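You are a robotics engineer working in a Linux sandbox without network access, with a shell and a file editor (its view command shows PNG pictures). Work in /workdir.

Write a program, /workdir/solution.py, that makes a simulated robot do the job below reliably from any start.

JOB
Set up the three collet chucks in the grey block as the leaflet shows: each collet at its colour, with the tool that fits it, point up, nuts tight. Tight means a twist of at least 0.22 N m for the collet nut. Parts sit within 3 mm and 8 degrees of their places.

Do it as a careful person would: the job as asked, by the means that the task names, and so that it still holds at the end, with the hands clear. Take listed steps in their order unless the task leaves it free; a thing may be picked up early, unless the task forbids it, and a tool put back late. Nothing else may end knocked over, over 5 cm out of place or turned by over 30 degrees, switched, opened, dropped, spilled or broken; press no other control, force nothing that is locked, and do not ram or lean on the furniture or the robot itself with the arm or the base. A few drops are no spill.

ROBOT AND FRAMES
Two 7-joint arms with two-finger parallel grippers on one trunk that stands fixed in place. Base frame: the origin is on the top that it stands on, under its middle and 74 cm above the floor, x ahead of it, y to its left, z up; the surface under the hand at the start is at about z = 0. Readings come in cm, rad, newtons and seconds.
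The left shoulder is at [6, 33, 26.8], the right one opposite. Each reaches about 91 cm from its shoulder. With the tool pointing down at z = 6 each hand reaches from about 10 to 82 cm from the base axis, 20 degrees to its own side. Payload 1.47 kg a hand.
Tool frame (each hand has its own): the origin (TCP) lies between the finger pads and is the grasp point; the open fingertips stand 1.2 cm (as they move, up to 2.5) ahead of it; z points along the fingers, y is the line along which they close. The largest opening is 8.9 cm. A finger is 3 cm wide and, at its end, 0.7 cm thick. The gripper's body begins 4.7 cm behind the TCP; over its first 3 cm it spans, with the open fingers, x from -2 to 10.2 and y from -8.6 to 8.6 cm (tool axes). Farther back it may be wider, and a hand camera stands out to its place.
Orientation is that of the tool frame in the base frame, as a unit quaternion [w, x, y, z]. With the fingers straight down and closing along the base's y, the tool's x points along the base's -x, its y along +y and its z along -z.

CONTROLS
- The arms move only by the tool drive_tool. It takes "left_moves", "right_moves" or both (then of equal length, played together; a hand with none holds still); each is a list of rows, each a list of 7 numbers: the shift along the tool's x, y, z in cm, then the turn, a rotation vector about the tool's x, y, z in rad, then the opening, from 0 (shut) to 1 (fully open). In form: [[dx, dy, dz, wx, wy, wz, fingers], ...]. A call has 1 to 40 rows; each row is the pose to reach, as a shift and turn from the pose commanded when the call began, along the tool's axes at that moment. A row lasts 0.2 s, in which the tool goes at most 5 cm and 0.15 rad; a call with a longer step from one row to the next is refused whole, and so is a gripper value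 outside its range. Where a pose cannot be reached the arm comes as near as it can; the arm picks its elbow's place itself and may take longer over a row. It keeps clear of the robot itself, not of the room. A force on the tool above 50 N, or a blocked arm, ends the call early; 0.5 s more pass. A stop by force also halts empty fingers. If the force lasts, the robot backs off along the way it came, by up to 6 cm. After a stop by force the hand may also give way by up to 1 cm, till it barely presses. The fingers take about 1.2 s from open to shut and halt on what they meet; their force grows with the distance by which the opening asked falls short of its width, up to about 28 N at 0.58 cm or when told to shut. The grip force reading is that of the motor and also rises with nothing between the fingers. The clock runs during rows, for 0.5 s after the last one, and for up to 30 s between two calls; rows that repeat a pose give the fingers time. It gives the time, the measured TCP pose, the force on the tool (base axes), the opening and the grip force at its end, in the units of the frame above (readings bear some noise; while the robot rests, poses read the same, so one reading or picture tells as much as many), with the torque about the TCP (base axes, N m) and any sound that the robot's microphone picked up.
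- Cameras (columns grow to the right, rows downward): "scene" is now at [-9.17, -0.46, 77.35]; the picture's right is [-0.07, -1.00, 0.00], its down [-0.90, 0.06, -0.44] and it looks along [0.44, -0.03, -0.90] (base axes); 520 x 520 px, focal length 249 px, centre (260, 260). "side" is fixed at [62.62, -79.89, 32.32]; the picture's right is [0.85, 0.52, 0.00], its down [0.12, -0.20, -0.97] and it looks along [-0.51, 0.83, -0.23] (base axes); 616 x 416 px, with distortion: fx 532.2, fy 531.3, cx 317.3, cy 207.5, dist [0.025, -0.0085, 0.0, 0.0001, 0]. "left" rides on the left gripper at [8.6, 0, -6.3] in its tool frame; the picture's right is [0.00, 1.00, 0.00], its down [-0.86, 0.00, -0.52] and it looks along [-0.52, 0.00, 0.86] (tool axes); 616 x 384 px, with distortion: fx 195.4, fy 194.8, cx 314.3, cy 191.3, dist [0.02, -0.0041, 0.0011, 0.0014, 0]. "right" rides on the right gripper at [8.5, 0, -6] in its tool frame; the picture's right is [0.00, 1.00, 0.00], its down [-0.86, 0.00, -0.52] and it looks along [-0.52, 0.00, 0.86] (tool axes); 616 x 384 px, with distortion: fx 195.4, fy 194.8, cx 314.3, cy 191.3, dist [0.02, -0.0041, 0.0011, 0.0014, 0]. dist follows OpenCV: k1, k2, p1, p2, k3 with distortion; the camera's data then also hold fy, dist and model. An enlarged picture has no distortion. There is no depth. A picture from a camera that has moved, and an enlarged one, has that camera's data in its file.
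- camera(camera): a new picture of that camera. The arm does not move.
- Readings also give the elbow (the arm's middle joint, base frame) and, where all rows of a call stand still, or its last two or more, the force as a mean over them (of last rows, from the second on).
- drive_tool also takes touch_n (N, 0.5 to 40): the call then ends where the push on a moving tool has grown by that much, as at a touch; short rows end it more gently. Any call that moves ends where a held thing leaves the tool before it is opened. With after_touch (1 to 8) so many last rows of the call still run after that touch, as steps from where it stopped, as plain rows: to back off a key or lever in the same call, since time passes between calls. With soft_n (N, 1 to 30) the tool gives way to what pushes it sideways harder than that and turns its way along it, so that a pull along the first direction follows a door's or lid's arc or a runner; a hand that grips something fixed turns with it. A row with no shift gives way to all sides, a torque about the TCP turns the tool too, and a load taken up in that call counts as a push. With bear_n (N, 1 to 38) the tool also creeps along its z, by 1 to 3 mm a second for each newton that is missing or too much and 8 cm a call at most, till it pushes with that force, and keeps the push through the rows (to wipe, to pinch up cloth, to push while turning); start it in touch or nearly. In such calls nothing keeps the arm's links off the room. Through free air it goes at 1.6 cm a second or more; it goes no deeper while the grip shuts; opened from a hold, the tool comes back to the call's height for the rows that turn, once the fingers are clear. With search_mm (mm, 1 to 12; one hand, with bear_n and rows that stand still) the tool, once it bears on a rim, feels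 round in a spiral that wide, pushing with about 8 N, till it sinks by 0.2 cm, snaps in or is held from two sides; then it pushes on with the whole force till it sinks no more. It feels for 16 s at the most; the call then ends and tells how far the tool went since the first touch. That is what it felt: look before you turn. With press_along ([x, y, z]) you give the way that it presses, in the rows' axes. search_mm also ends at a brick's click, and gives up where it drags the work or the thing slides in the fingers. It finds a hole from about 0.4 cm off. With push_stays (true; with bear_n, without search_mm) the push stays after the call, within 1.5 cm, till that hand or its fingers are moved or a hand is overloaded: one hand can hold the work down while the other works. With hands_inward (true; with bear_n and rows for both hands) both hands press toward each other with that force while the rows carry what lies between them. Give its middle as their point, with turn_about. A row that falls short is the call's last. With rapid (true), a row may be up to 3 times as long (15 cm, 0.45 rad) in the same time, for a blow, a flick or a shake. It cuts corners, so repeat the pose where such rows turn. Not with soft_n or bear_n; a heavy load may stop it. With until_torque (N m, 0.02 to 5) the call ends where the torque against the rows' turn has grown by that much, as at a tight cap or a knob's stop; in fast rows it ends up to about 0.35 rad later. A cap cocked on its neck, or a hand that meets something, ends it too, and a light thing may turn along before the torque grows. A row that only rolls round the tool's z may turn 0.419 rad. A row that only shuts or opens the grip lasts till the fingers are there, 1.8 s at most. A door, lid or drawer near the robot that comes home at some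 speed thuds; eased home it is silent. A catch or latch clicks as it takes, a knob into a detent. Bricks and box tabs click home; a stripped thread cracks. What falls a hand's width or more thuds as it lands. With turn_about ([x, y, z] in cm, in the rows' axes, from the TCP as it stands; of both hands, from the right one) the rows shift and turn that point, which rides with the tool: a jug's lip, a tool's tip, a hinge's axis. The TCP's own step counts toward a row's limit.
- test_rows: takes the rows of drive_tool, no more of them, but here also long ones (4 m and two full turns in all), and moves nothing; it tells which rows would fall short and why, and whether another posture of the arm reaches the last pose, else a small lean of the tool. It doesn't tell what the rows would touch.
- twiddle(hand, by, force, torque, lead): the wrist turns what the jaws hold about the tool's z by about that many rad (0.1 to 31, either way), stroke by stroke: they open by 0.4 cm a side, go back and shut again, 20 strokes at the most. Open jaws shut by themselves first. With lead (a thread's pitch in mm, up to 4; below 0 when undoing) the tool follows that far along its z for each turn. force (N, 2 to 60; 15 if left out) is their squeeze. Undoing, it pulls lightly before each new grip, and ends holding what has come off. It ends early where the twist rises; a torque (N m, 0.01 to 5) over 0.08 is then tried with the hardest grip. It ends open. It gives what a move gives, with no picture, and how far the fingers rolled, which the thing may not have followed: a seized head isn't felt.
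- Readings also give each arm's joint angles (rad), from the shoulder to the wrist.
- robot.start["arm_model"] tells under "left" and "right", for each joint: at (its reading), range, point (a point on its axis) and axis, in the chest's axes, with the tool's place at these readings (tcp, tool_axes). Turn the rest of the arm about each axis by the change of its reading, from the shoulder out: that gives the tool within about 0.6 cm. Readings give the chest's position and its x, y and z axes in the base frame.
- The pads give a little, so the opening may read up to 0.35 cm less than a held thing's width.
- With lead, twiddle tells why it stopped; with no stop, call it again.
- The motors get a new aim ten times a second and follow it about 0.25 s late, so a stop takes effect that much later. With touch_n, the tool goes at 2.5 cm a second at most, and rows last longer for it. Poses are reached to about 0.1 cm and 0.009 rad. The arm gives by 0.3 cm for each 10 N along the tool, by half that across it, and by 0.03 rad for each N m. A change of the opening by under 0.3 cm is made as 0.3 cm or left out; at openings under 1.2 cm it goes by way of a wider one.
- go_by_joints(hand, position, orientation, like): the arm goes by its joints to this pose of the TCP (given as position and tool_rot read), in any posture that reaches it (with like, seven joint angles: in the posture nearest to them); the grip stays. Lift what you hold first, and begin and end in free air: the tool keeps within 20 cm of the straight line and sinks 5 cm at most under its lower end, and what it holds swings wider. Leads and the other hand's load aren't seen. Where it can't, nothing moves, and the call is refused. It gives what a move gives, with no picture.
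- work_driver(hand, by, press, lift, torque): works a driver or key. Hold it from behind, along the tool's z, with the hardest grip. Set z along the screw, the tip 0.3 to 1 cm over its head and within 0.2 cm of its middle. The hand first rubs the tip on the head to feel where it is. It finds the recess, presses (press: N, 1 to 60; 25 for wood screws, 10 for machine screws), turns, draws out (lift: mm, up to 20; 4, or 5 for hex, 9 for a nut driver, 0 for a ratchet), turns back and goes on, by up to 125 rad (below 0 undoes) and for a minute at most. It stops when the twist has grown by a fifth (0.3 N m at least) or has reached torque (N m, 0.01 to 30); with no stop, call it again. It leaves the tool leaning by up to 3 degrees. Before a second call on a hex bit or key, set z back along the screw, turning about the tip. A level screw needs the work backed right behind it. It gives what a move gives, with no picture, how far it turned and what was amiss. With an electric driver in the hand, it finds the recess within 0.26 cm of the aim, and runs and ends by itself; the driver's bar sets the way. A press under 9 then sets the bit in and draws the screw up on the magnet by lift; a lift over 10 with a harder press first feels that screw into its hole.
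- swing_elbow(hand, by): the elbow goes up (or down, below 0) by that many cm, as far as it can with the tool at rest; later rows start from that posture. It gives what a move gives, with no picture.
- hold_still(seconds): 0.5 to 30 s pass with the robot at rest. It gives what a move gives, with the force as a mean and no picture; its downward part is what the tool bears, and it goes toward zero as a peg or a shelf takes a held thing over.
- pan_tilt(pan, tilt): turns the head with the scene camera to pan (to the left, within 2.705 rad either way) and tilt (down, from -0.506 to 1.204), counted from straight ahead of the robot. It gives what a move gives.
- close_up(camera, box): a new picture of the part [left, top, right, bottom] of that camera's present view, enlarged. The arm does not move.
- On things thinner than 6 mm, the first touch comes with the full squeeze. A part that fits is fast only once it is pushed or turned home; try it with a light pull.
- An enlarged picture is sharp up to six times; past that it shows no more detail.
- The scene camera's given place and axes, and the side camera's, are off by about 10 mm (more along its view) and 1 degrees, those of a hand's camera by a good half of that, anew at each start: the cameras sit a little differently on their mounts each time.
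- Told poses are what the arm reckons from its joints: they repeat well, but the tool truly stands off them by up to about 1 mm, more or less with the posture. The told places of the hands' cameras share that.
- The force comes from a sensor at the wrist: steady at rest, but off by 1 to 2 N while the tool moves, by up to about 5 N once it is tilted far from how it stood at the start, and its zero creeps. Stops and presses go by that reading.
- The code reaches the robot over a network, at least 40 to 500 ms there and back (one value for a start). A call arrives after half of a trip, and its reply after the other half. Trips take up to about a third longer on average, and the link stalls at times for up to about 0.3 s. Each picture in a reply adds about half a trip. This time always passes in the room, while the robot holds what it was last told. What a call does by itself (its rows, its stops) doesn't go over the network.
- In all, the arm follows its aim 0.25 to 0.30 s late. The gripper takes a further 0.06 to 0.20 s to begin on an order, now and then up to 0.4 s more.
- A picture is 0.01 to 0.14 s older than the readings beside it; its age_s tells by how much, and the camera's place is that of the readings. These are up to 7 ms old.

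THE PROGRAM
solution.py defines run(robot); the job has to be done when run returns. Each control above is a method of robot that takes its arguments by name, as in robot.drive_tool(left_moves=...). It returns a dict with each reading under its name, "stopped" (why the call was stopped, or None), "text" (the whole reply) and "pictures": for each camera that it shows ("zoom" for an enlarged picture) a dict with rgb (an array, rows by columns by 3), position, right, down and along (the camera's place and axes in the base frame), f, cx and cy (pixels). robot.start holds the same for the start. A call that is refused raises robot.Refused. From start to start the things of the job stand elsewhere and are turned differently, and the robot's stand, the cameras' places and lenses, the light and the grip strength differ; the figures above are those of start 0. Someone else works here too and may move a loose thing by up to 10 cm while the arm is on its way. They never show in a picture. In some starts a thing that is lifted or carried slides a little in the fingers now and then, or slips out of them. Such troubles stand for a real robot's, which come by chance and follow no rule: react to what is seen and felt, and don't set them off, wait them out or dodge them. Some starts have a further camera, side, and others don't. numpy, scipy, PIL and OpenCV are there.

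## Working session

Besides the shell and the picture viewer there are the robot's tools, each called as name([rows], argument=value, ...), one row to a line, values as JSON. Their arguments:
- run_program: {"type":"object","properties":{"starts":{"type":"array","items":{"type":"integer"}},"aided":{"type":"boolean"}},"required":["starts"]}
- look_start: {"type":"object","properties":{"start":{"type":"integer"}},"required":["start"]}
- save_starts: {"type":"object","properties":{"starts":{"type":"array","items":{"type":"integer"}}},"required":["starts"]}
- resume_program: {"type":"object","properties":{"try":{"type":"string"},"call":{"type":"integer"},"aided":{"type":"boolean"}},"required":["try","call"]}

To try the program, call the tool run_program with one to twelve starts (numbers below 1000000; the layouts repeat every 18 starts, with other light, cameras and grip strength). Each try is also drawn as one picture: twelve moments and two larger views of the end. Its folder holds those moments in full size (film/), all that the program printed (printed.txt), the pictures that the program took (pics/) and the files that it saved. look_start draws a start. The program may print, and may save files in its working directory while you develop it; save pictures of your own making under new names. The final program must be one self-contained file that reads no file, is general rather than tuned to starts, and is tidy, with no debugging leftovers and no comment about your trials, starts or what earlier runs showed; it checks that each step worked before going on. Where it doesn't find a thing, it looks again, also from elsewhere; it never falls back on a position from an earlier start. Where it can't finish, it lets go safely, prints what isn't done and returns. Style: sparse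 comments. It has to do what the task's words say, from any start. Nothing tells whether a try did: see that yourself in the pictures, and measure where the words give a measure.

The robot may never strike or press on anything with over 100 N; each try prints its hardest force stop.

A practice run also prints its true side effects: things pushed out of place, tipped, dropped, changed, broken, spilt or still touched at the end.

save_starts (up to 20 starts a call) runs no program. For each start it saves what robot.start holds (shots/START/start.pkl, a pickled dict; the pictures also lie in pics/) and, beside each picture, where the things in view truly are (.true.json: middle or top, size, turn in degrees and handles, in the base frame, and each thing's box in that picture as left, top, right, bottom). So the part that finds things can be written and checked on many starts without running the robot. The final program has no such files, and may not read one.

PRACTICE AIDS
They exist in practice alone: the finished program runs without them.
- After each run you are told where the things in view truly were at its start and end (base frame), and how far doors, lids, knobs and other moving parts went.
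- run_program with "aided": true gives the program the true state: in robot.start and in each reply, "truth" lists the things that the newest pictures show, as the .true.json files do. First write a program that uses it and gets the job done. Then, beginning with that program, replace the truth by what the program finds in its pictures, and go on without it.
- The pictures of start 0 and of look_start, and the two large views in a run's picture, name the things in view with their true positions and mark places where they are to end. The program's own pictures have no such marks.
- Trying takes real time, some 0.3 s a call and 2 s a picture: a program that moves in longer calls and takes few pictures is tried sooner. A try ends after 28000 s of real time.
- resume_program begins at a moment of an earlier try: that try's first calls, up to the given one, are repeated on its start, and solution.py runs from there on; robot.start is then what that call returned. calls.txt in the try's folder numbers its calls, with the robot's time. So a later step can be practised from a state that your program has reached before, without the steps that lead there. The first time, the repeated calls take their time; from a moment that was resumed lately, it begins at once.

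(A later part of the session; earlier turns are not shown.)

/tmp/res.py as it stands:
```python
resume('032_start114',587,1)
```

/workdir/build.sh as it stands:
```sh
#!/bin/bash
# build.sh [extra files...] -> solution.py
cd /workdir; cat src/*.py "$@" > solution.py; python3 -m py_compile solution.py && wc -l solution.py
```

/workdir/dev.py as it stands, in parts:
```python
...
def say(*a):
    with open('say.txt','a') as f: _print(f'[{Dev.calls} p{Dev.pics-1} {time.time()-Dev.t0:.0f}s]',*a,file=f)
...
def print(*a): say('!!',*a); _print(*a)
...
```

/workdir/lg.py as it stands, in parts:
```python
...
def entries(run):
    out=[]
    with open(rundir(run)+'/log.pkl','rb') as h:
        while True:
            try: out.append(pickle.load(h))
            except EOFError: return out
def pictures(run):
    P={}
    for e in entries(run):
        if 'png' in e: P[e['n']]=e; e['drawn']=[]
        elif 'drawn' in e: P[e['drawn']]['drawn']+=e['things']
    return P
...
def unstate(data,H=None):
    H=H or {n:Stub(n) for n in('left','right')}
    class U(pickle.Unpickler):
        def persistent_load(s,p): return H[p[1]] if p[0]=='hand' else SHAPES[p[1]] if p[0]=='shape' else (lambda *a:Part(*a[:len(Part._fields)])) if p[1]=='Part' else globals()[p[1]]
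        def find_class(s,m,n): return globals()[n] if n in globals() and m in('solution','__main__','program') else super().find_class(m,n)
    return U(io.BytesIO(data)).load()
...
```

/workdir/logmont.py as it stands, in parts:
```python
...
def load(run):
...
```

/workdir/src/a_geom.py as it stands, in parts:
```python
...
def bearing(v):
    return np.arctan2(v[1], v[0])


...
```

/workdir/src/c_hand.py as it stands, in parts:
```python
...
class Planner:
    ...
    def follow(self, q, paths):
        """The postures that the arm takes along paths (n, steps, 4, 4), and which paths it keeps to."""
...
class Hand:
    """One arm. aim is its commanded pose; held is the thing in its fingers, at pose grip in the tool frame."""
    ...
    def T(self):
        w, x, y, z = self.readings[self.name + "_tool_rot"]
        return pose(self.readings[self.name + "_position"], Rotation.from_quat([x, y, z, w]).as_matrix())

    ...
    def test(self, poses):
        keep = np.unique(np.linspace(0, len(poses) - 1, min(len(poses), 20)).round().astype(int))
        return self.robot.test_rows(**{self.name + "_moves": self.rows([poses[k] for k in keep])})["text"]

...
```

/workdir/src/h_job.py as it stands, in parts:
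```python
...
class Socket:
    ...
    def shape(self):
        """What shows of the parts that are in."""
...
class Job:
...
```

```bash
cd /workdir; cat dev.py; cat res.sh; cat fake.py; cat lg.py
```

```text
# ======== development harness
import pickle, time, sys, os, traceback
np.set_printoptions(precision=2,suppress=True,linewidth=170)
SHAPES={s.name:s for s in [BLOCK,LEAFLET,CARRIER,RACK,CHUCK,NUT]+COLLETS+TOOLS}
class Dev: truth=None; calls=0; pics=0; job=None; t0=time.time(); robot=None
def say(*a):
    with open('say.txt','a') as f: _print(f'[{Dev.calls} p{Dev.pics-1} {time.time()-Dev.t0:.0f}s]',*a,file=f)
_print=print
def print(*a): say('!!',*a); _print(*a)
def dump(**e):
    with open('log.pkl','ab') as f: pickle.dump(e,f)
class Counted:
    def __init__(s,r): s.r=r; s.start=r.start; s.Refused=r.Refused
    def __getattr__(s,n):
        f=getattr(s.r,n)
        def g(**a):
            Dev.calls+=1
            try: r=f(**a)
            except s.Refused as e: say('REFUSED',n,np.round(a.get('position',0),1),e); raise
            if n=='test_rows' and 'every row is in reach' not in r['text']: say('TEST',r['text'][r['text'].find('(row'):][:150].replace('\n',' '))
            if r.get('stopped') and 'as much as was asked' not in r['stopped']: say('STOPPED',n,r['stopped'][:200],r['left_width'],r['right_width'])
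            if 'search_mm' in a: say('SEARCH',r['left_position'],r['right_position'],[l for l in r['text'].split('\n') if not l.startswith(('left','right','chest','head','t:'))],r['stopped'])
            if n=='twiddle': say('twiddle',r[a['hand']+'_position'],r[a['hand']+'_joint angles'][6],r['text'].split('head pan')[-1][20:].replace('\n',' '))
            if r.get('truth'): Dev.truth=r['truth']
            snd=[l for l in r.get('text','').split('\n') if 'sound' in l or 'heard' in l]
            if snd: say(snd)
            return r
        return g
def shp(s): return s.name if s.name in SHAPES and SHAPES[s.name] is s else (s.name,s.key,s.pieces)
_take=Camera.take
def take(self,points):
    v=_take(self,points); h=self.hand; v.n=Dev.pics; Dev.pics+=1
    dump(tag=f'{sys._getframe(1).f_code.co_name} {h.name}',png=cv2.imencode('.png',v.rgb.astype('u1'))[1],f=v.f,centre=v.centre,T=v.T,tool=v.tool,width=v.width,n=v.n,tint=self.tint,
         robot=[(s.T,s.half,s.slack) for s in h.arm()+h.other.body()+POLE],state=state(Dev.job),calls=Dev.calls,truth=Dev.truth)
    return v
Camera.take=take
def wrapf(owner,name,report):
    f=getattr(owner,name) if owner else globals()[name]
    def g(*a,**k):
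        r=f(*a,**k); report(r,*a,**k); return r
    setattr(owner,name,g) if owner else globals().__setitem__(name,g)
def fitrep(r,view,shape,starts,frame,*a,**k):
    T,s=r; D=inverse(frame)@T@inverse(starts[0])@frame
    if sys._getframe(2).f_code.co_name!='sight': say(' fit',shape.name,'sup %.2f'%s,'foot',T[:3,3],'d',(T[:3,3]-starts[0][:3,3])@frame[:3,:3],'deg',np.degrees(rotvec(D[:3,:3])).round(1))
    dump(drawn=view.n,things=[(shp(shape),T)])
wrapf(None,'fit_pose',fitrep)
def obsrep(r,w,view,*a,**k):
    say('observe eye',view.T[:3,3].round(),'missing',[s.name for s in w.due if w.missing(s)]); dump(drawn=view.n,things=[(shp(t.shape),t.T) for t in w.things])
wrapf(World,'observe',obsrep)
def refrep(r,w,thing,view,reach):
    if sys._getframe(2).f_code.co_name!='explain': say(' refine',thing.shape.name,'sup %.2f'%r,thing.T[:3,3],vs(thing.shape,thing.T)); dump(drawn=view.n,things=[(shp(thing.shape),thing.T)])
wrapf(World,'refine',refrep)
wrapf(None,'mount_from_fingers',lambda r,*a:say('mount',r[0][:3,3],'%.2f'%r[1]))
def gorep(r,h,routes,*a,**k):
    c=sys._getframe(2).f_code.co_name
    if c!='park' or not r: say('go',c,h.name,'FAILED' if not r else f'{r.poses[-1][:3,3].round(1)} yaw {np.degrees(bearing(-r.poses[-1][:3,0])):.0f} pitch {np.degrees(np.arcsin(r.poses[-1][2,0])):.0f} cost {r.cost:.1f}')
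wrapf(Hand,'go',gorep)
def feelrep(r,h,*a,**k):
    if not r or h.held: say(' feel',r,'tcp',h.T[:3,3],'foot',h.held and h.held.T[:3,3],'F',h.readings[h.name+'_ft_force'],'w',h.width)
wrapf(Hand,'feel',feelrep)
TRUE={'collet chuck':CHUCK,'collet nut':NUT,**{s.name:s for s in COLLETS+TOOLS}}
def vs(shape,T,R=np.eye(3)):
    m=apply(T,shape.middle); c=[t for t in Dev.truth or [] if TRUE.get(t['name']) is shape]
    if not c: return ''
    t=min(c,key=lambda t:norm(t['centre']-m)); return f"true-est {(t['centre']-m)@R} tilt {t['tilt']}/{np.degrees(angle_between(T[:3,2],Z)):.1f}"+(f" yaw {wrap(rad(t['yaw']+90)-bearing(T[:,0]),np.pi)*57.3:.1f}" if shape is CHUCK else '')
_mg=Job.measure_grip
def mg(j,view):
    h=j.hand; R=h.T[:3,:3]; a=vs(h.held.shape,h.held.T,R); _mg(j,view); say(' GRIP prior',a,'| post',vs(h.held.shape,h.held.T,R))
Job.measure_grip=mg
_fp=fit_pose
def sightrep(r,j,socket,part,view,felt): say(' SIGHT',felt,part.shape.name,'sup %.2f'%r[1],'dz %.2f'%(r[0][2,3]-part.seat),vs(part.shape,r[0]))
wrapf(Job,'sight',sightrep)
import io
def state(job):
    class P(pickle.Pickler):
        def persistent_id(s,o):
            if isinstance(o,Hand): return 'hand',o.name
            if isinstance(o,Shape) and SHAPES.get(o.name) is o: return 'shape',o.name
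            if isinstance(o,type) and o.__name__ in('Thing','Shape','World','Socket','Part'): return 'class',o.__name__
        def reducer_override(s,o):
            if type(o) is Part: return Part,tuple(o)
            if type(o) in(Thing,Shape,World,Socket): return object.__new__,(type(o),),o.__dict__
            return NotImplemented
    b=io.BytesIO(); P(b).dump(({k:v for k,v in job.__dict__.items() if k not in('stands','slants')},{h.name:(h.aim,h.opening,(h.held,h.grip,h.grasp),h.camera.mount,h.camera.tint,h.camera.calibrated) for h in job.hands})); return b.getvalue()
def restore(job,data):
    H={h.name:h for h in job.hands}
    class U(pickle.Unpickler):
        def persistent_load(s,p): return H[p[1]] if p[0]=='hand' else SHAPES[p[1]] if p[0]=='shape' else globals()[p[1]]
    d,hs=U(io.BytesIO(data)).load()
    if d['bare'].shape!=job.bare.shape: d['bare']=np.pad(d['bare'],((2,2),(7,7))); d['world'].last_seen=d['last_seen']
    for s in d['sockets']: s.__dict__.setdefault('vain_searches',0)
    job.__dict__.update(d)
    for n,h in H.items(): h.aim,h.opening,(h.held,h.grip,h.grasp),h.camera.mount,h.camera.tint,h.camera.calibrated=hs[n]
def checkpoint(name):
    f=getattr(Job,name)
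    def g(job,socket,*a,**k):
        say('=====',name,socket.name,socket.filled); dump(checkpoint=Dev.calls,state=state(job)); return f(job,socket,*a,**k)
    setattr(Job,name,g)
checkpoint('fill'); checkpoint('tighten')
_init=Job.__init__
def init(job,robot):
    Dev.job=job; _init(job,robot)
    if RESUME:
        with open(RESUME[0],'rb') as f:
            while (e:=pickle.load(f)).get('checkpoint')!=RESUME[1]: pass
        restore(job,e['state']); Dev.calls=RESUME[1]
Job.__init__=init
RESUME=None
SABOTAGE=[]   # (socket name, stage): the part is dropped on the way, once
_insert=Job.insert
def insert(job,socket):
    key=socket.name,socket.filled
    if key in SABOTAGE:
        SABOTAGE.remove(key); h=job.hand; rng=np.random.default_rng(Dev.calls)
        to=job.seat_pose(socket,0)[:3,3]-h.aim[:3,3]; to[2]=0
        routes=[Route(rng.uniform(),[shifted(turned(h.aim,h.aim[:3,1]*rng.uniform(-.15,.15),h.aim[:3,3]),to*f+rng.normal(0,2,3)*(1,1,0)+Z*rng.uniform(1,6))],h.width) for f in [rng.uniform(.1,.9)]*12]
        h.go(routes,job.airspace()); say('SABOTAGE drop',h.held.shape.name,h.held.middle)
        h.robot.drive_tool(**{h.name+'_moves':[[0]*6+[min(1,h.width/OPENING+.2)]]*3}); h.set_gap(0)
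    return _insert(job,socket)
Job.insert=insert
_run=run
def run(robot):
    for n in('left','right'):
        if n not in robot.start['pictures']: robot.start['pictures'][n]=robot.camera(camera=n)['pictures'][n]
    _run(Counted(robot)); say('end')
wrapf(Job,'drag',lambda r,j,t:say('DRAG',r,t.shape.name,[(x['name'],x['centre'],x['tilt']) for x in Dev.truth or [] if TRUE.get(x['name']) is t.shape]))
def resume(run,call,fills=99):
    global RESUME
    RESUME=(f'/workdir/runs/{run}/log.pkl',call); f=Job.fill; n=[0]
    def g(job,socket):
        n[0]+=1
        if n[0]>fills: raise Trouble('dev stop')
        return f(job,socket)
    Job.fill=g
#!/bin/bash
# res.sh RUN CALL FILLS
echo "resume('$1',$2,$3)" > /tmp/res.py; ./build.sh dev.py /tmp/res.py
# kinematic stand-in for planning tests:  python3 fake.py LAYOUTS
import sys,json
import lg; from lg import *
def truth(n):
    T={}
    for f in glob.glob(f'/workdir/shots/{n%18}/pics/*.true.json'):
        for t in json.load(open(f))['things']: T[t['name'],tuple(np.round(t['centre']))]=t
    return list(T.values())
def true_things(n,rng):
    out=[]
    for t in truth(n):
        sh=BY.get(t['name'],BLOCK); R=rot(Z*rad(t['yaw']+(90 if sh in(CARRIER,RACK,LEAFLET,CHUCK) else 0)))
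        if t['tilt']>45: R=rot(Z*rad(LYING.get((n,round(t['centre'][0])),t['yaw'])))@rot(Y*rad(t['tilt']))@rot(Z*rng.uniform(0,0.001))
        T=pose(np.array(t['centre'])-R@Z*sh.length/2,R)
        if t['tilt']>45: T=sh.settled(T)
        if sh is LEAFLET: T[2,3]=0
        out.append(Thing(sh,T,0.3))
    return out
LYING={(0, 21): 130, (4, 29): 2, (4, 26): -46, (6, 15): 61, (7, 19): 144, (10, 23): -175, (11, 18): -176, (11, 37): 17, (14, 50): 31, (16, 26): 111}
BLOCKS={0:(27,-5),1:(27,5),2:(27,-20),3:(22,-30),4:(27,-25),5:(27,5),6:(22,-20),7:(22,-10),8:(27,-15),9:(27,-15),10:(27,5),11:(27,-15),12:(27,-15),13:(27,-5),14:(27,-10),15:(27,-5),16:(27,-10),17:(27,-15)}
class Refused(Exception): pass
class Fake:
    Refused=Refused
    def __init__(s,n):
        s.start=pickle.load(open(f'/workdir/shots/{n}/start.pkl','rb')); s.t=0; s.calls=0; s.job=None
        chest=pose(s.start["chest position"], np.transpose(s.start["chest axes"]))
        s.ch={h:Chain(s.start['arm_model'][h],chest) for h in('left','right')}
        s.q={h:np.array(s.start[h+'_joint angles']) for h in s.ch}; s.w={h:8.88 for h in s.ch}; s.grab=3; s.start.update(s.read())
    def T(s,h): return s.ch[h].tools(s.q[h][None])[0]
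    def read(s,stopped=None):
        r=dict(stopped=stopped,text=''); s.calls+=1
        for h in s.ch:
            T=s.T(h); x,y,z,w=Rotation.from_matrix(T[:3,:3]).as_quat()
            r.update({h+'_position':T[:3,3],h+'_tool_rot':[w,x,y,z],h+'_joint angles':s.q[h],h+'_width':s.w[h],h+'_ft_force':[0,0,0],h+'_torque':[0,0,0]})
        return r
    def play(s,a):
        h='left' if 'left_moves' in a else 'right'; rows=np.array(a[h+'_moves']); T0=s.T(h); q=s.q[h][None]; ok=True; last=T0
        for r in rows:
            T=T0@pose(r[:3],rot(r[3:6]))
            for U in between(last,T,3,.15): q,m=s.ch[h].solve(q,U[None],4)
            ok&=m[0]<.3; last=T
        return h,q[0],ok,rows
    def drive_tool(s,**a):
        h,q,ok,rows=s.play(a); s.q[h]=q; s.t+=.2*len(rows)+.8
        P=[pose()]+[pose(r[:3],rot(r[3:6])) for r in rows]
        for A,B in zip(P,P[1:]):
            D=inverse(A)@B; assert norm(D[:3,3])<=5 and norm(rotvec(D[:3,:3]))<=.15,D
        if not ok: say('   fell short')
        s.w[h]=rows[-1,6]*8.88 or s.grab
        return s.read()
    def test_rows(s,**a): return dict(text='every row is in reach' if s.play(a)[2] else 'short')
    def go_by_joints(s,hand,position,orientation,like):
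        w,x,y,z=orientation; q,m=s.ch[hand].solve(np.array([like]),pose(position,Rotation.from_quat([x,y,z,w]).as_matrix())[None],10)
        s.t+=3; s.q[hand]=q[0]; return s.read()
    def hold_still(s,seconds): s.t+=seconds; return s.read()
    def twiddle(s,**a): s.t+=80; return s.read('torque asked for')
LOG=[]
def say(*a): LOG.append(' '.join(map(str,a))); VERBOSE and print(*a)
VERBOSE=False
lg.print=lambda *a:say('!!',*a)
Camera.take=lambda s,p:View.__new__(View)
View.T=np.eye(4)
World.observe=lambda s,v:None
World.refine=lambda s,*a:1.0
Job.locate=lambda *a:None
lg.spun_to_slots=lambda v,T:T
Job.measure_grip=lambda *a:1.0
Job.examine=lambda j,s,p,f=0:j.seat_pose(s,p.seat)
Camera.calibrate=lambda s,p:setattr(s,'calibrated',True)
Job.employ=lambda j,h,p:j.use(h)
_pick=Job.pick
def pick(j,s,*a): say('== pick',s.name,s.part.shape.name); return _pick(j,s,*a)
Job.pick=pick
_go=Hand.go
def go(h,routes,*a,**k):
    t=time.time(); r=_go(h,routes,*a,**k); c=sys._getframe(1).f_code.co_name
    if r and isinstance(r.tag,Hold): h.robot.grab=r.tag.width
    if c!='park' or not r: say(('go' if r and r.cost<4 else '!! go'),c,h.name,f'FAILED {len(routes)}' if not r else f'{r.poses[-1][:3,3].round(1)} yaw {np.degrees(bearing(-r.poses[-1][:3,0])):.0f} pitch {np.degrees(np.arcsin(r.poses[-1][2,0])):.0f} cost {r.cost:.1f} J6 {h.q[5]:.1f}',f'{time.time()-t:.1f}s')
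    return r
Hand.go=go
def make(n,seed=0):
    r=Fake(n); j=Job(r); j.world.things=true_things(n,np.random.default_rng(seed))
    run=f'024_{n}' if n<9 else f'025_{n}'; W=unstate([e for e in entries(run) if 'checkpoint' in e][-1]['state'])[0]['world']
    j.world.things+=[t for t in W.things if t.shape is not BLOCK and j.world.missing(t.shape) and all(norm((t.middle-u.middle)[:2])>2 for u in j.world.every(t.shape))]
    if not j.world.every(BLOCK): j.world.things.append(Thing(BLOCK,pose((*BLOCKS[n],0))))
    for t in j.world.things:
        if t.shape in TOOLS: t.holder=j.world.every(RACK)[0]
    j.bare[:]=1
    j.search=lambda done,*a:done()
    return r,j
if __name__=='__main__':
    VERBOSE='v' in sys.argv
    for n in np.ravel(eval(sys.argv[1])).tolist():
        LOG.clear(); t=time.time(); r,j=make(n)
        try: j.do()
        except Trouble as e: say('!! STOP',e)
        print('layout',n,f'{time.time()-t:.0f}s calls {r.calls} sim {r.t:.0f}s undone {len(j.undone())}')
        if not VERBOSE:
            out=[f'{p} | {l}' for k,l in enumerate(LOG) if '!!' in l for p in [[x for x in LOG[:k] if '==' in x][-1]]]
            print('\n'.join(list(dict.fromkeys(re.sub(r' [\d.]+s$','',o) for o in out))[:8]))
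# offline access to dev logs:  python3 lg.py RUN "[pictures]" cols scale
import glob,sys,time,pickle,io,re
_src=''.join(open(f).read() for f in sorted(glob.glob('/workdir/src/*.py')))
exec(compile(_src,'/workdir/solution.py','exec'))
from logmont import sheet
np.set_printoptions(precision=2,suppress=True,linewidth=170)
SHAPES={s.name:s for s in [BLOCK,LEAFLET,CARRIER,RACK,CHUCK,NUT]+COLLETS+TOOLS}
BY={'collet chuck':CHUCK,'collet nut':NUT,'chuck carrier block':CARRIER,'drill block':RACK,'collet chuck leaflet':LEAFLET,**{s.name:s for s in COLLETS+TOOLS}}
def rundir(run): return sorted(glob.glob(f'/workdir/runs/{run}*' if '_' not in run else f'/workdir/runs/{run.replace("_","_start")}'))[0]
def entries(run):
    out=[]
    with open(rundir(run)+'/log.pkl','rb') as h:
        while True:
            try: out.append(pickle.load(h))
            except EOFError: return out
def pictures(run):
    P={}
    for e in entries(run):
        if 'png' in e: P[e['n']]=e; e['drawn']=[]
        elif 'drawn' in e: P[e['drawn']]['drawn']+=e['things']
    return P
class Cam:
    def __init__(s,e): s.tint=e['tint']; s.mount=inverse(e['tool'])@e['T']; s.calibrated=True
def mkview(e):
    v=View(dict(rgb=cv2.imdecode(e['png'],1),f=e['f'],cx=e['centre'][0]+.5,cy=e['centre'][1]+.5),Cam(e),e['tool'],e['width'],[Solid(*s) for s in e['robot']]); v.e=e; v.n=e['n']
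    return v
def draw(view,things,z=1,gamma=1,blocked=False):
    im=cv2.resize((255*(view.rgb/255)**gamma).astype('u1'),None,fx=z,fy=z,interpolation=cv2.INTER_CUBIC)
    if blocked and z==1: im[view.blocked]=im[view.blocked]*(1,.8,.8)
    for s,T in things:
        s=SHAPES[s] if isinstance(s,str) else Shape(*s,bulk=[None]) if isinstance(s,tuple) else s; seen=inverse(view.T)@T
        if apply(seen,s.middle)[2]<3: continue
        pts,n,a,b=Edges.sample(view,s,seen,None)
        for u in view.pixels(apply(seen,pts[a!=b]))[::2]:
            if abs(u).max()<5000: cv2.circle(im,tuple(np.round(((u+.5)*z-.5)*16).astype(int).tolist()),8,(0,255,0),-1,cv2.LINE_AA,4)
    return im
class Stub:
    def __init__(s,n): s.name=n
def unstate(data,H=None):
    H=H or {n:Stub(n) for n in('left','right')}
    class U(pickle.Unpickler):
        def persistent_load(s,p): return H[p[1]] if p[0]=='hand' else SHAPES[p[1]] if p[0]=='shape' else (lambda *a:Part(*a[:len(Part._fields)])) if p[1]=='Part' else globals()[p[1]]
        def find_class(s,m,n): return globals()[n] if n in globals() and m in('solution','__main__','program') else super().find_class(m,n)
    return U(io.BytesIO(data)).load()
def show(items,cols=3,z=1,gamma=1,blocked=False):
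    ims=[];tags=[];cache={}
    for run,n in items:
        P=cache.setdefault(run,None) or pictures(run); cache[run]=P
        if n in P: e=P[n]; ims.append(draw(mkview(e),e['drawn'],z,gamma,blocked)); tags.append(f"{run} p{n} {e['tag']}")
    sheet(ims,'/workdir/v/a.png',cols,1,tags)
if __name__=='__main__':
    a=sys.argv[1:]; items=[]
    while a and ':' in a[0]: r,ns=a.pop(0).split(':'); items+=[(r,n) for n in np.ravel(eval(ns)).tolist()]
    show(items,**eval('dict('+','.join(a)+')'))
```

```bash
cd /workdir; sed -n 150,420p runs/040_start240/say.txt | grep -v "TEST\|fit \|GRIP\|refine\|observe" | cut -c1-200 | head -120; sed -n 105,120p runs/040_start240/calls.txt | cut -c1-300
```

```text
[239 p46 745s] go approach right [36.   0.   9.4] yaw -0 pitch 0 cost 0.0
[249 p48 762s] go insert right FAILED
[249 p48 762s] !! yellow: the chuck has to be taken anew for the yellow place
[252 p49 766s] go free_hand right [36.  -0.   9.4] yaw -0 pitch -0 cost 0.0
[253 p49 773s]  feel False tcp [35.97 -0.04  9.39] foot [35.96 -0.   -0.01] F [0.1, -0.2, -1.5] w 3.04
[257 p49 791s] go approach right [36.  -0.   9.4] yaw -0 pitch 0 cost 0.0
[267 p51 808s] go insert right FAILED
[267 p51 808s] !! yellow: the chuck has to be taken anew for the yellow place
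[270 p52 812s] go free_hand right [36.  -0.   9.4] yaw -0 pitch -0 cost 0.0
[271 p52 819s]  feel False tcp [36.03  0.03  9.42] foot [36.   -0.01 -0.02] F [-0.3, -0.2, -1.9] w 3.04
[275 p52 856s] go approach right [36.   0.   9.4] yaw -0 pitch 0 cost 0.0
[284 p54 872s] go insert right FAILED
[284 p54 872s] !! yellow: the chuck has to be taken anew for the yellow place
[287 p55 876s] go free_hand right [36.  -0.   9.4] yaw -0 pitch -0 cost 0.0
[288 p55 884s]  feel False tcp [35.96 -0.06  9.39] foot [35.97 -0.04  0.02] F [-0.2, -0.2, -1.9] w 3.04
[292 p55 903s] go approach right [36.  -0.1  9.4] yaw -0 pitch 0 cost 0.0
[301 p57 921s] go insert right FAILED
[301 p57 921s] !! yellow: the chuck has to be taken anew for the yellow place
[304 p58 925s] go free_hand right [36.   0.   9.4] yaw -0 pitch -0 cost 0.0
[305 p58 933s]  feel False tcp [36.01 -0.01  9.36] foot [36.05 -0.01 -0.03] F [-0.1, -0.2, -2.0] w 3.04
[309 p58 950s] go approach right [36.  -0.   9.4] yaw -0 pitch 0 cost 0.0
[318 p60 966s] go insert right FAILED
[318 p60 966s] !! yellow: the chuck has to be taken anew for the yellow place
[321 p61 970s] go free_hand right [36.  -0.   9.4] yaw -0 pitch 0 cost 0.0
[322 p61 978s]  feel False tcp [35.98  0.01  9.36] foot [35.99  0.01 -0.03] F [0.2, 0.3, -2.0] w 3.04
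[326 p61 996s] go approach right [36.   0.   9.4] yaw -0 pitch 0 cost 0.0
[335 p63 1013s] go insert right FAILED
[335 p63 1013s] !! yellow: the chuck has to be taken anew for the yellow place
[338 p64 1018s] go free_hand right [36.  -0.   9.4] yaw 0 pitch -0 cost 0.0
[339 p64 1026s]  feel False tcp [36.04  0.01  9.41] foot [36.04 -0.03 -0.01] F [-0.3, -0.1, -1.7] w 3.04
[343 p64 1047s] go approach right [36.  -0.   9.4] yaw -0 pitch 0 cost 0.0
[351 p66 1063s] go insert right FAILED
[351 p66 1063s] !! yellow: the chuck has to be taken anew for the yellow place
[351 p66 1063s] ===== fill yellow 0
[354 p67 1068s] go free_hand right [36.  -0.   9.4] yaw 0 pitch 0 cost 0.0
[355 p67 1076s]  feel False tcp [36.   -0.02  9.37] foot [36.   -0.04 -0.02] F [-0.2, 0.1, -2.1] w 3.04
[359 p67 1094s] go approach right [36.  -0.   9.4] yaw -0 pitch 0 cost 0.0
[367 p69 1110s] go insert right FAILED
[367 p69 1110s] !! yellow: the chuck has to be taken anew for the yellow place
[370 p70 1117s] go free_hand right [36.  -0.   9.4] yaw 0 pitch -0 cost 0.0
[371 p70 1127s]  feel False tcp [36.01  0.01  9.39] foot [35.98  0.01 -0.01] F [-0.2, 0.3, -1.9] w 3.04
[375 p70 1146s] go approach right [36.   0.   9.4] yaw -0 pitch 0 cost 0.0
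[383 p72 1164s] go insert right FAILED
[383 p72 1164s] !! yellow: the chuck has to be taken anew for the yellow place
[386 p73 1170s] go free_hand right [36.  -0.   9.4] yaw 0 pitch -0 cost 0.0
[387 p73 1181s]  feel False tcp [36.02 -0.02  9.41] foot [36.01 -0.   -0.01] F [0.0, -0.2, -1.8] w 3.04
[391 p73 1199s] go approach right [36.  -0.   9.4] yaw -0 pitch 0 cost 0.0
[399 p75 1218s] go insert right FAILED
[399 p75 1218s] !! yellow: the chuck has to be taken anew for the yellow place
[402 p76 1223s] go free_hand right [36.  -0.   9.4] yaw 0 pitch -0 cost 0.0
[403 p76 1232s]  feel False tcp [36.03 -0.01  9.41] foot [35.99 -0.01  0.01] F [0.2, 0.0, -2.1] w 3.01
[407 p76 1251s] go approach right [36.  -0.   9.4] yaw -0 pitch 0 cost 0.0
[415 p78 1269s] go insert right FAILED
[415 p78 1269s] !! yellow: the chuck has to be taken anew for the yellow place
[418 p79 1273s] go free_hand right [36.  -0.   9.4] yaw 0 pitch -0 cost 0.0
[419 p79 1282s]  feel False tcp [36.04 -0.01  9.38] foot [36.04 -0.01 -0.03] F [0.5, -0.2, -1.9] w 3.01
[423 p79 1300s] go approach right [36.  -0.   9.4] yaw -0 pitch 0 cost 0.0
[430 p81 1314s] go insert right FAILED
[430 p81 1314s] !! yellow: the chuck has to be taken anew for the yellow place
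[433 p82 1322s] go free_hand right [36.  -0.   9.4] yaw 0 pitch -0 cost 0.0
[434 p82 1332s]  feel False tcp [36.   -0.03  9.36] foot [35.99  0.03 -0.02] F [0.3, -0.6, -1.8] w 3.01
[441 p82 1365s] go approach right [36.  -0.   9.4] yaw 75 pitch 0 cost 0.0
[448 p84 1378s] go insert right FAILED
[448 p84 1378s] !! yellow: the chuck has to be taken anew for the yellow place
[451 p85 1382s] go free_hand right [36.  -0.   9.4] yaw 90 pitch 0 cost 0.0
[452 p85 1388s]  feel False tcp [35.98 -0.05  9.38] foot [35.97 -0.02 -0.02] F [0.2, 0.3, -1.9] w 3.08
[457 p85 1410s] go approach right [36.  -0.   9.4] yaw 75 pitch 0 cost 0.0
[467 p87 1432s] go insert right [ 21.9 -27.4  11.5] yaw -165 pitch -0 cost 2.5
[469 p88 1441s]  feel False tcp [ 21.88 -27.43  10.94] foot [ 21.87 -27.45   1.52] F [0.4, 0.0, -2.7] w 3.01
[472 p89 1444s]  SIGHT False chuck sup 0.70 dz 0.93 true-est [ 0.    0.01 -0.05] tilt 0/0.0 yaw 0.4
[474 p89 1446s] go look right [ 26.6 -27.9  19.4] yaw 180 pitch -15 cost 0.5
[476 p90 1447s]  SIGHT False chuck sup 0.67 dz 1.00 true-est [-0.08  0.07 -0.12] tilt 0/0.0 yaw 0.0
[476 p90 1447s] !! yellow: the chuck stands too high
[476 p90 1447s] !! Stopped: the chuck could not be set in at yellow.
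[479 p90 1451s] !! Not done: red collet at red, gold drill at red, nut at red, blue collet at blue, silver reamer at blue, nut at blue, chuck at yellow, yellow collet at yellow, black tap at yellow, n
[479 p90 1451s] end
105 268.6 s drive_tool
106 268.9 s close_up
107 275.1 s drive_tool
108 275.5 s close_up
109 279.8 s drive_tool
110 281.9 s drive_tool
111 285.1 s drive_tool
112 285.8 s test_rows
113 286.2 s test_rows
114 286.5 s test_rows
115 286.8 s test_rows
116 287.1 s close_up
117 288.3 s test_rows
118 290.4 s drive_tool
119 298.7 s drive_tool
120 300.8 s drive_tool
```

```bash
cd /workdir; cat t8.py; python3 - <<'E'
from lg import *
E=entries('040_240')
P=pictures('040_240')
e=P[28]; print(e['calls'], e['tool'])
d,hs=unstate(e['state'])
print({k:(v[0][:3,3],v[2][1]) for k,v in hs.items()})
for t in d['world'].things: print(t.shape.name,t.T[:3,3],t.holder)
E
ls runs/040_start240; grep -n "joint angles" runs/040_start240/printed.txt | head
```

```text
# a marginal pick under perturbation: python3 t8.py LAYOUT STAGE K SEEDS
from fake import *
import fake
World.forget=lambda j,t:None
def case(n,stage,k,seed):
    r,j=make(n); rng=np.random.default_rng(seed)
    for t in j.world.things:
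        if not t.holder: t.T=shifted(t.T,rng.normal(0,0.1,3)*(1,1,0))
    for s in j.sockets:
        for st in range(stage+(j.sockets.index(s)<k)):
            t=j.world.every(s.part.shape)[0]; t.holder=s; t.T=j.seat_pose(s,s.part.seat); j.world.expect_in_rack(t.shape,False); j.confirm(s,True)
    for u in j.world.things:
        if u.shape is not LEAFLET: u.error=rng.uniform(.12,.3)
    LOG.clear(); t0=time.time(); j.fill(j.sockets[k]); print('SEED',seed,'filled',j.sockets[k].filled>stage,round(time.time()-t0)); print('\n'.join('   '+l for l in LOG if '==' not in l)[:1500])
n,stage,k=map(int,sys.argv[1:4])
for seed in eval(sys.argv[4]): case(n,stage,k,seed)
116 [[-1.    0.    0.   28.42]
 [ 0.    1.    0.    6.27]
 [ 0.    0.   -1.   21.36]
 [ 0.    0.    0.    1.  ]]
{'left': (array([ 8.01, 68.01, 32.02]), None), 'right': (array([28.41,  6.26, 21.38]), array([[ 0.4 ,  0.92, -0.  ,  0.05],
       [ 0.92, -0.4 ,  0.  , -0.  ],
       [-0.  , -0.  , -1.  ,  9.4 ],
       [ 0.  ,  0.  ,  0.  ,  1.  ]]))}
grey block [ 21.96 -19.94  -0.  ] None
drill block [ 36.68 -33.01   0.  ] None
nut [ 28.04 -32.68   0.  ] None
nut [ 22.86 -40.77   0.  ] None
nut [ 26.68 -52.76   0.  ] None
red collet [ 17.54 -40.63   0.  ] None
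leaflet [ 56.64 -13.1    0.  ] None
gold drill [ 36.68 -33.01   0.5 ] <lg.Thing object at 0x7fb2a8069bd0>
silver reamer [ 38.2  -37.57   0.5 ] <lg.Thing object at 0x7fb2a8069bd0>
black tap [ 35.17 -28.46   0.5 ] <lg.Thing object at 0x7fb2a8069bd0>
chuck carrier [15.27  7.36 -0.  ] None
blue collet [ 17.58 -50.15   0.  ] None
yellow collet [  4.25 -19.66   0.  ] None
stack [ 22.   -12.48  -0.  ] <lg.Socket object at 0x7fb2a86eb0e0>
stack [ 21.96 -19.94  -0.  ] <lg.Socket object at 0x7fb2a8069e50>
chuck [28.37  6.29 11.96] <lg.Stub object at 0x7fb2a8069a90>
calls.txt
film
film.png
log.pkl
pics
printed.txt
say.txt
solution.py
```

```bash
cd /workdir; grep -n "checkpoint" -c dev.py; python3 - <<'E'
from lg import *
print([e['checkpoint'] for e in entries('040_240') if 'checkpoint' in e])
E
cat > x_probe.py <<'E'
_co=Hand.carry_out
def co(h,plan,planner):
    if h.held and plan.way is not None:
        say('q now',h.q,'plan q',plan.q,'cost',plan.cost,'yaw',np.degrees(bearing(-plan.route.poses[-1][:3,0])))
        path=np.array([*plan.way,*plan.route.poses[1:]])
        Q,kept=planner.follow(h.q[None],path[None])
        say(np.hstack([path[::3,:3,3],Q[0,::3]]))
        say(h.test(list(path))[:600])
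    return _co(h,plan,planner)
Hand.carry_out=co
_fh=Job.free_hand
def fh(j,s):
    if j.hand.held: raise SystemExit
    return _fh(j,s)
Job.free_hand=fh
E
echo "resume('040_start240',101,1)" > /tmp/res.py; ./build.sh dev.py x_probe.py /tmp/res.py; python3 -c "
import pickle;s=pickle.load(open('shots/6/start.pkl','rb'));print(s['arm_model']['right']['range'])"
```

```text
4
[55, 84, 101, 231, 351]
2250 solution.py
[[-3.05433, 3.05433], [-2.02458, 2.05949], [-3.05433, 3.05433], [-0.05236, 3.15905], [-3.05433, 3.05433], [-1.65806, 3.10669], [-3.05433, 3.05433]]
```

resume_program(try="040_start240", call=101, aided=true)

```text
start 240: the program ran to its end; ended at 287 s after 20 calls; force stops 0; side effects: chuck is still touched; picture: runs/041_start240/film.png
truly, at the start (base frame, cm): collet chuck middle [14.9, 21.7, 2.1], turned -119.0 degrees; red collet middle [17.6, -40.6, 1.7], turned 27.0 degrees; gold drill middle [36.7, -33.1, 4.9], turned -72.0 degrees; collet chuck middle [28.4, 6.3, 4.8], turned 23.0 degrees; blue collet middle [17.5, -50.2, 1.7], turned -7.0 degrees; silver reamer middle [38.2, -37.7, 4.9], turned -72.0 degrees; collet chuck middle [32.0, -7.5, 4.8], turned -98.0 degrees; yellow collet middle [4.2, -19.7, 1.7], turned 110.0 degrees; black tap middle [35.2, -28.5, 4.9], turned -72.0 degrees; collet nut middle [28.0, -32.7, 1.0], turned 98.0 degrees; collet nut middle [22.9, -40.7, 1.0], turned -6.0 degrees; collet nut middle [26.7, -52.7, 1.0], turned 160.0 degrees; drill block middle [36.7, -33.1, 1.5], turned -72.0 degrees; collet chuck leaflet middle [55.5, -12.3, 13.3], turned -97.0 degrees; chuck carrier block middle [15.4, 7.4, 2.7], turned -81.0 degrees
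truly, at the end (base frame, cm): collet chuck middle [22.0, -12.5, 5.5], turned -89.0 degrees; red collet middle [17.6, -40.6, 1.7], turned 27.0 degrees; gold drill middle [36.7, -33.1, 4.9], turned -72.0 degrees; collet chuck middle [28.4, 6.2, 16.8], turned 23.0 degrees; blue collet middle [17.5, -50.2, 1.7], turned -7.0 degrees; silver reamer middle [38.2, -37.7, 4.9], turned -72.0 degrees; collet chuck middle [22.0, -20.0, 5.5], turned 90.0 degrees; yellow collet middle [4.2, -19.7, 1.7], turned 110.0 degrees; black tap middle [35.2, -28.5, 4.9], turned -72.0 degrees; collet nut middle [28.0, -32.7, 1.0], turned 98.0 degrees; collet nut middle [22.9, -40.7, 1.0], turned -6.0 degrees; collet nut middle [26.7, -52.7, 1.0], turned 160.0 degrees; chuck carrier block middle [15.4, 7.4, 2.7], turned -81.0 degrees; collet chuck leaflet middle [55.5, -12.3, 13.3], turned -97.0 degrees; drill block middle [36.7, -33.1, 1.5], turned -72.0 degrees
yellow: the chuck has to be taken anew for the yellow place
```

```bash
cd /workdir; cat runs/041_start240/say.txt | cut -c1-330
```

```text
[101 p-1 141s] ===== fill yellow 0
[104 p-1 159s] go approach right [28.5  6.2  9.4] yaw -0 pitch 0 cost 0.0
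[106 p0 162s] observe eye [20.  6. 28.] missing []
[108 p1 165s]  refine chuck sup 0.89 [28.42  6.26  0.  ] true-est [-0.02  0.04  0.  ] tilt 0/0.0 yaw 0.3
[111 p1 172s] q now [ 0.15 -0.07  0.89  2.13  0.06  1.06 -2.13] plan q [-0.68 -1.54  0.59  2.83  0.61  1.8   1.46] cost 3.601049023576957 yaw 67.20374858938601
[111 p1 172s] [[ 28.82   4.97  21.37   0.13  -0.11   0.87   2.16   0.1    1.05  -2.03]
 [ 29.81   1.17  21.37   0.08  -0.24   0.84   2.25   0.2    1.06  -1.7 ]
 [ 30.39  -2.58  21.37   0.02  -0.37   0.81   2.33   0.3    1.09  -1.37]
 [ 30.59  -6.25  21.37  -0.05  -0.5    0.79   2.41   0.38   1.13  -1.04]
 [ 30.41  -9.79  21.37  -0.13  -0.63   0.77   2.48   0.46   1.18  -0.71]
 [ 29.87 -13.19  21.36  -0.2   -0.77   0.76   2.55   0.53   1.25  -0.37]
 [ 29.   -16.39  21.36  -0.29  -0.91   0.74   2.61   0.58   1.33  -0.03]
 [ 28.71 -18.83  21.36  -0.39  -1.02   0.75   2.64   0.63   1.41   0.31]
 [ 28.54 -20.96  21.36  -0.5   -1.12   0.75   2.67   0.67   1.48   0.67]
 [ 26.9  -23.59  21.36  -0.59  -1.26   0.72   2.72   0.68   1.59   1.01]
 [ 23.49 -26.5   21.36  -0.66  -1.46   0.63   2.8    0.64   1.74   1.35]]
[112 p1 173s] TEST (row 12: joint 2, 7 at its end (1 is at the shoulder); short by 0.5 cm and 1.239 rad; another posture of the arm reaches the last pose)
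[112 p1 173s] right hand would fall short: row 12, 13, 14, 15, 16, 17 (row 12: joint 2, 7 at its end (1 is at the shoulder); short by 0.5 cm and 1.239 rad; another posture of the arm reaches the last pose)
[113 p1 175s] TEST (row 12: joint 2, 7 at its end (1 is at the shoulder); short by 0.5 cm and 1.239 rad; another posture of the arm reaches the last pose)
[113 p1 175s] q now [ 0.15 -0.07  0.89  2.13  0.06  1.06 -2.13] plan q [-0.56 -1.47  0.55  2.84  0.56  1.72  0.78] cost 6.067734303328139 yaw 112.20374858938607
[113 p1 175s] [[ 28.82   4.97  21.37   0.13  -0.11   0.87   2.16   0.1    1.05  -2.05]
 [ 29.81   1.17  21.37   0.08  -0.24   0.83   2.25   0.2    1.06  -1.8 ]
 [ 30.4   -2.58  21.37   0.03  -0.36   0.79   2.33   0.29   1.09  -1.54]
 [ 30.6   -6.25  21.37  -0.02  -0.48   0.76   2.41   0.36   1.12  -1.27]
 [ 30.43  -9.79  21.37  -0.08  -0.61   0.74   2.48   0.43   1.17  -1.  ]
 [ 29.89 -13.18  21.36  -0.15  -0.73   0.72   2.55   0.49   1.23  -0.73]
 [ 29.03 -16.39  21.36  -0.22  -0.86   0.7    2.62   0.53   1.3   -0.45]
 [ 28.72 -18.83  21.36  -0.31  -0.96   0.7    2.65   0.57   1.36  -0.16]
 [ 28.55 -20.97  21.36  -0.41  -1.04   0.7    2.68   0.6    1.42   0.13]
 [ 26.93 -23.59  21.36  -0.48  -1.18   0.67   2.73   0.61   1.51   0.41]
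 [ 23.52 -26.5   21.36  -0.54  -1.38   0.59   2.81   0.58   1.66   0.69]]
[114 p1 176s] TEST (row 15: joint 2, 7 at its end (1 is at the shoulder); short by 0.4 cm and 1.134 rad; another posture of the arm reaches the last pose)
[114 p1 176s] right hand would fall short: row 15, 16, 17, 18, 19, 20 (row 15: joint 2, 7 at its end (1 is at the shoulder); short by 0.4 cm and 1.134 rad; another posture of the arm reaches the last pose)
[115 p1 177s] TEST (row 15: joint 2, 7 at its end (1 is at the shoulder); short by 0.4 cm and 1.134 rad; another posture of the arm reaches the last pose)
[115 p1 177s] q now [ 0.15 -0.07  0.89  2.13  0.06  1.06 -2.13] plan q [-0.6  -1.49  0.57  2.83  0.58  1.75  1.01] cost 6.078424401335928 yaw 97.20374858938607
[115 p1 177s] [[ 28.82   4.97  21.37   0.13  -0.11   0.87   2.16   0.1    1.05  -2.04]
 [ 29.81   1.17  21.37   0.08  -0.24   0.83   2.25   0.2    1.06  -1.77]
 [ 30.4   -2.58  21.37   0.03  -0.36   0.8    2.33   0.29   1.09  -1.48]
 [ 30.6   -6.25  21.37  -0.03  -0.49   0.77   2.41   0.37   1.12  -1.2 ]
 [ 30.42  -9.79  21.37  -0.1   -0.61   0.75   2.48   0.44   1.17  -0.9 ]
 [ 29.89 -13.19  21.36  -0.17  -0.74   0.73   2.55   0.5    1.23  -0.61]
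 [ 29.02 -16.39  21.36  -0.24  -0.88   0.71   2.62   0.55   1.31  -0.31]
 [ 28.72 -18.83  21.36  -0.34  -0.98   0.71   2.65   0.59   1.38  -0.  ]
 [ 28.55 -20.97  21.36  -0.44  -1.07   0.72   2.67   0.62   1.44   0.31]
 [ 26.92 -23.59  21.36  -0.52  -1.21   0.69   2.73   0.64   1.54   0.61]
 [ 23.51 -26.51  21.36  -0.58  -1.41   0.61   2.81   0.6    1.69   0.91]]
[116 p1 178s] TEST (row 14: joint 2, 7 at its end (1 is at the shoulder); short by 0.3 cm and 1.187 rad; another posture of the arm reaches the last pose)
[116 p1 178s] right hand would fall short: row 14, 15, 16, 17, 18, 19, 20 (row 14: joint 2, 7 at its end (1 is at the shoulder); short by 0.3 cm and 1.187 rad; another posture of the arm reaches the last pose)
[117 p1 180s] TEST (row 14: joint 2, 7 at its end (1 is at the shoulder); short by 0.3 cm and 1.187 rad; another posture of the arm reaches the last pose)
[117 p1 180s] q now [ 0.15 -0.07  0.89  2.13  0.06  1.06 -2.13] plan q [-0.64 -1.52  0.58  2.83  0.59  1.78  1.24] cost 6.089730393910416 yaw 82.20374858938604
[117 p1 180s] [[ 28.82   4.97  21.37   0.13  -0.11   0.87   2.16   0.1    1.05  -2.04]
 [ 29.81   1.17  21.37   0.08  -0.24   0.83   2.25   0.2    1.06  -1.73]
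 [ 30.4   -2.58  21.37   0.02  -0.36   0.8    2.33   0.29   1.09  -1.43]
 [ 30.59  -6.25  21.37  -0.04  -0.49   0.78   2.41   0.38   1.12  -1.12]
 [ 30.42  -9.8   21.37  -0.11  -0.62   0.76   2.48   0.45   1.18  -0.81]
 [ 29.88 -13.19  21.36  -0.19  -0.76   0.75   2.55   0.51   1.24  -0.49]
 [ 29.01 -16.39  21.36  -0.26  -0.89   0.73   2.61   0.57   1.32  -0.17]
 [ 28.72 -18.83  21.36  -0.36  -1.     0.73   2.65   0.61   1.39   0.16]
 [ 28.55 -20.97  21.36  -0.47  -1.09   0.74   2.67   0.65   1.46   0.49]
 [ 26.91 -23.59  21.36  -0.56  -1.23   0.71   2.72   0.66   1.56   0.81]
 [ 23.5  -26.51  21.36  -0.62  -1.44   0.62   2.8    0.62   1.71   1.13]]
[118 p1 181s] TEST (row 13: joint 2, 7 at its end (1 is at the shoulder); short by 0.3 cm and 1.274 rad; another posture of the arm reaches the last pose)
[118 p1 181s] right hand would fall short: row 13, 14, 15, 16, 17, 18, 20 (row 13: joint 2, 7 at its end (1 is at the shoulder); short by 0.3 cm and 1.274 rad; another posture of the arm reaches the last pose)
[119 p1 182s] TEST (row 13: joint 2, 7 at its end (1 is at the shoulder); short by 0.3 cm and 1.274 rad; another posture of the arm reaches the last pose)
[119 p1 182s] go insert right FAILED
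[119 p1 182s] !! yellow: the chuck has to be taken anew for the yellow place
```

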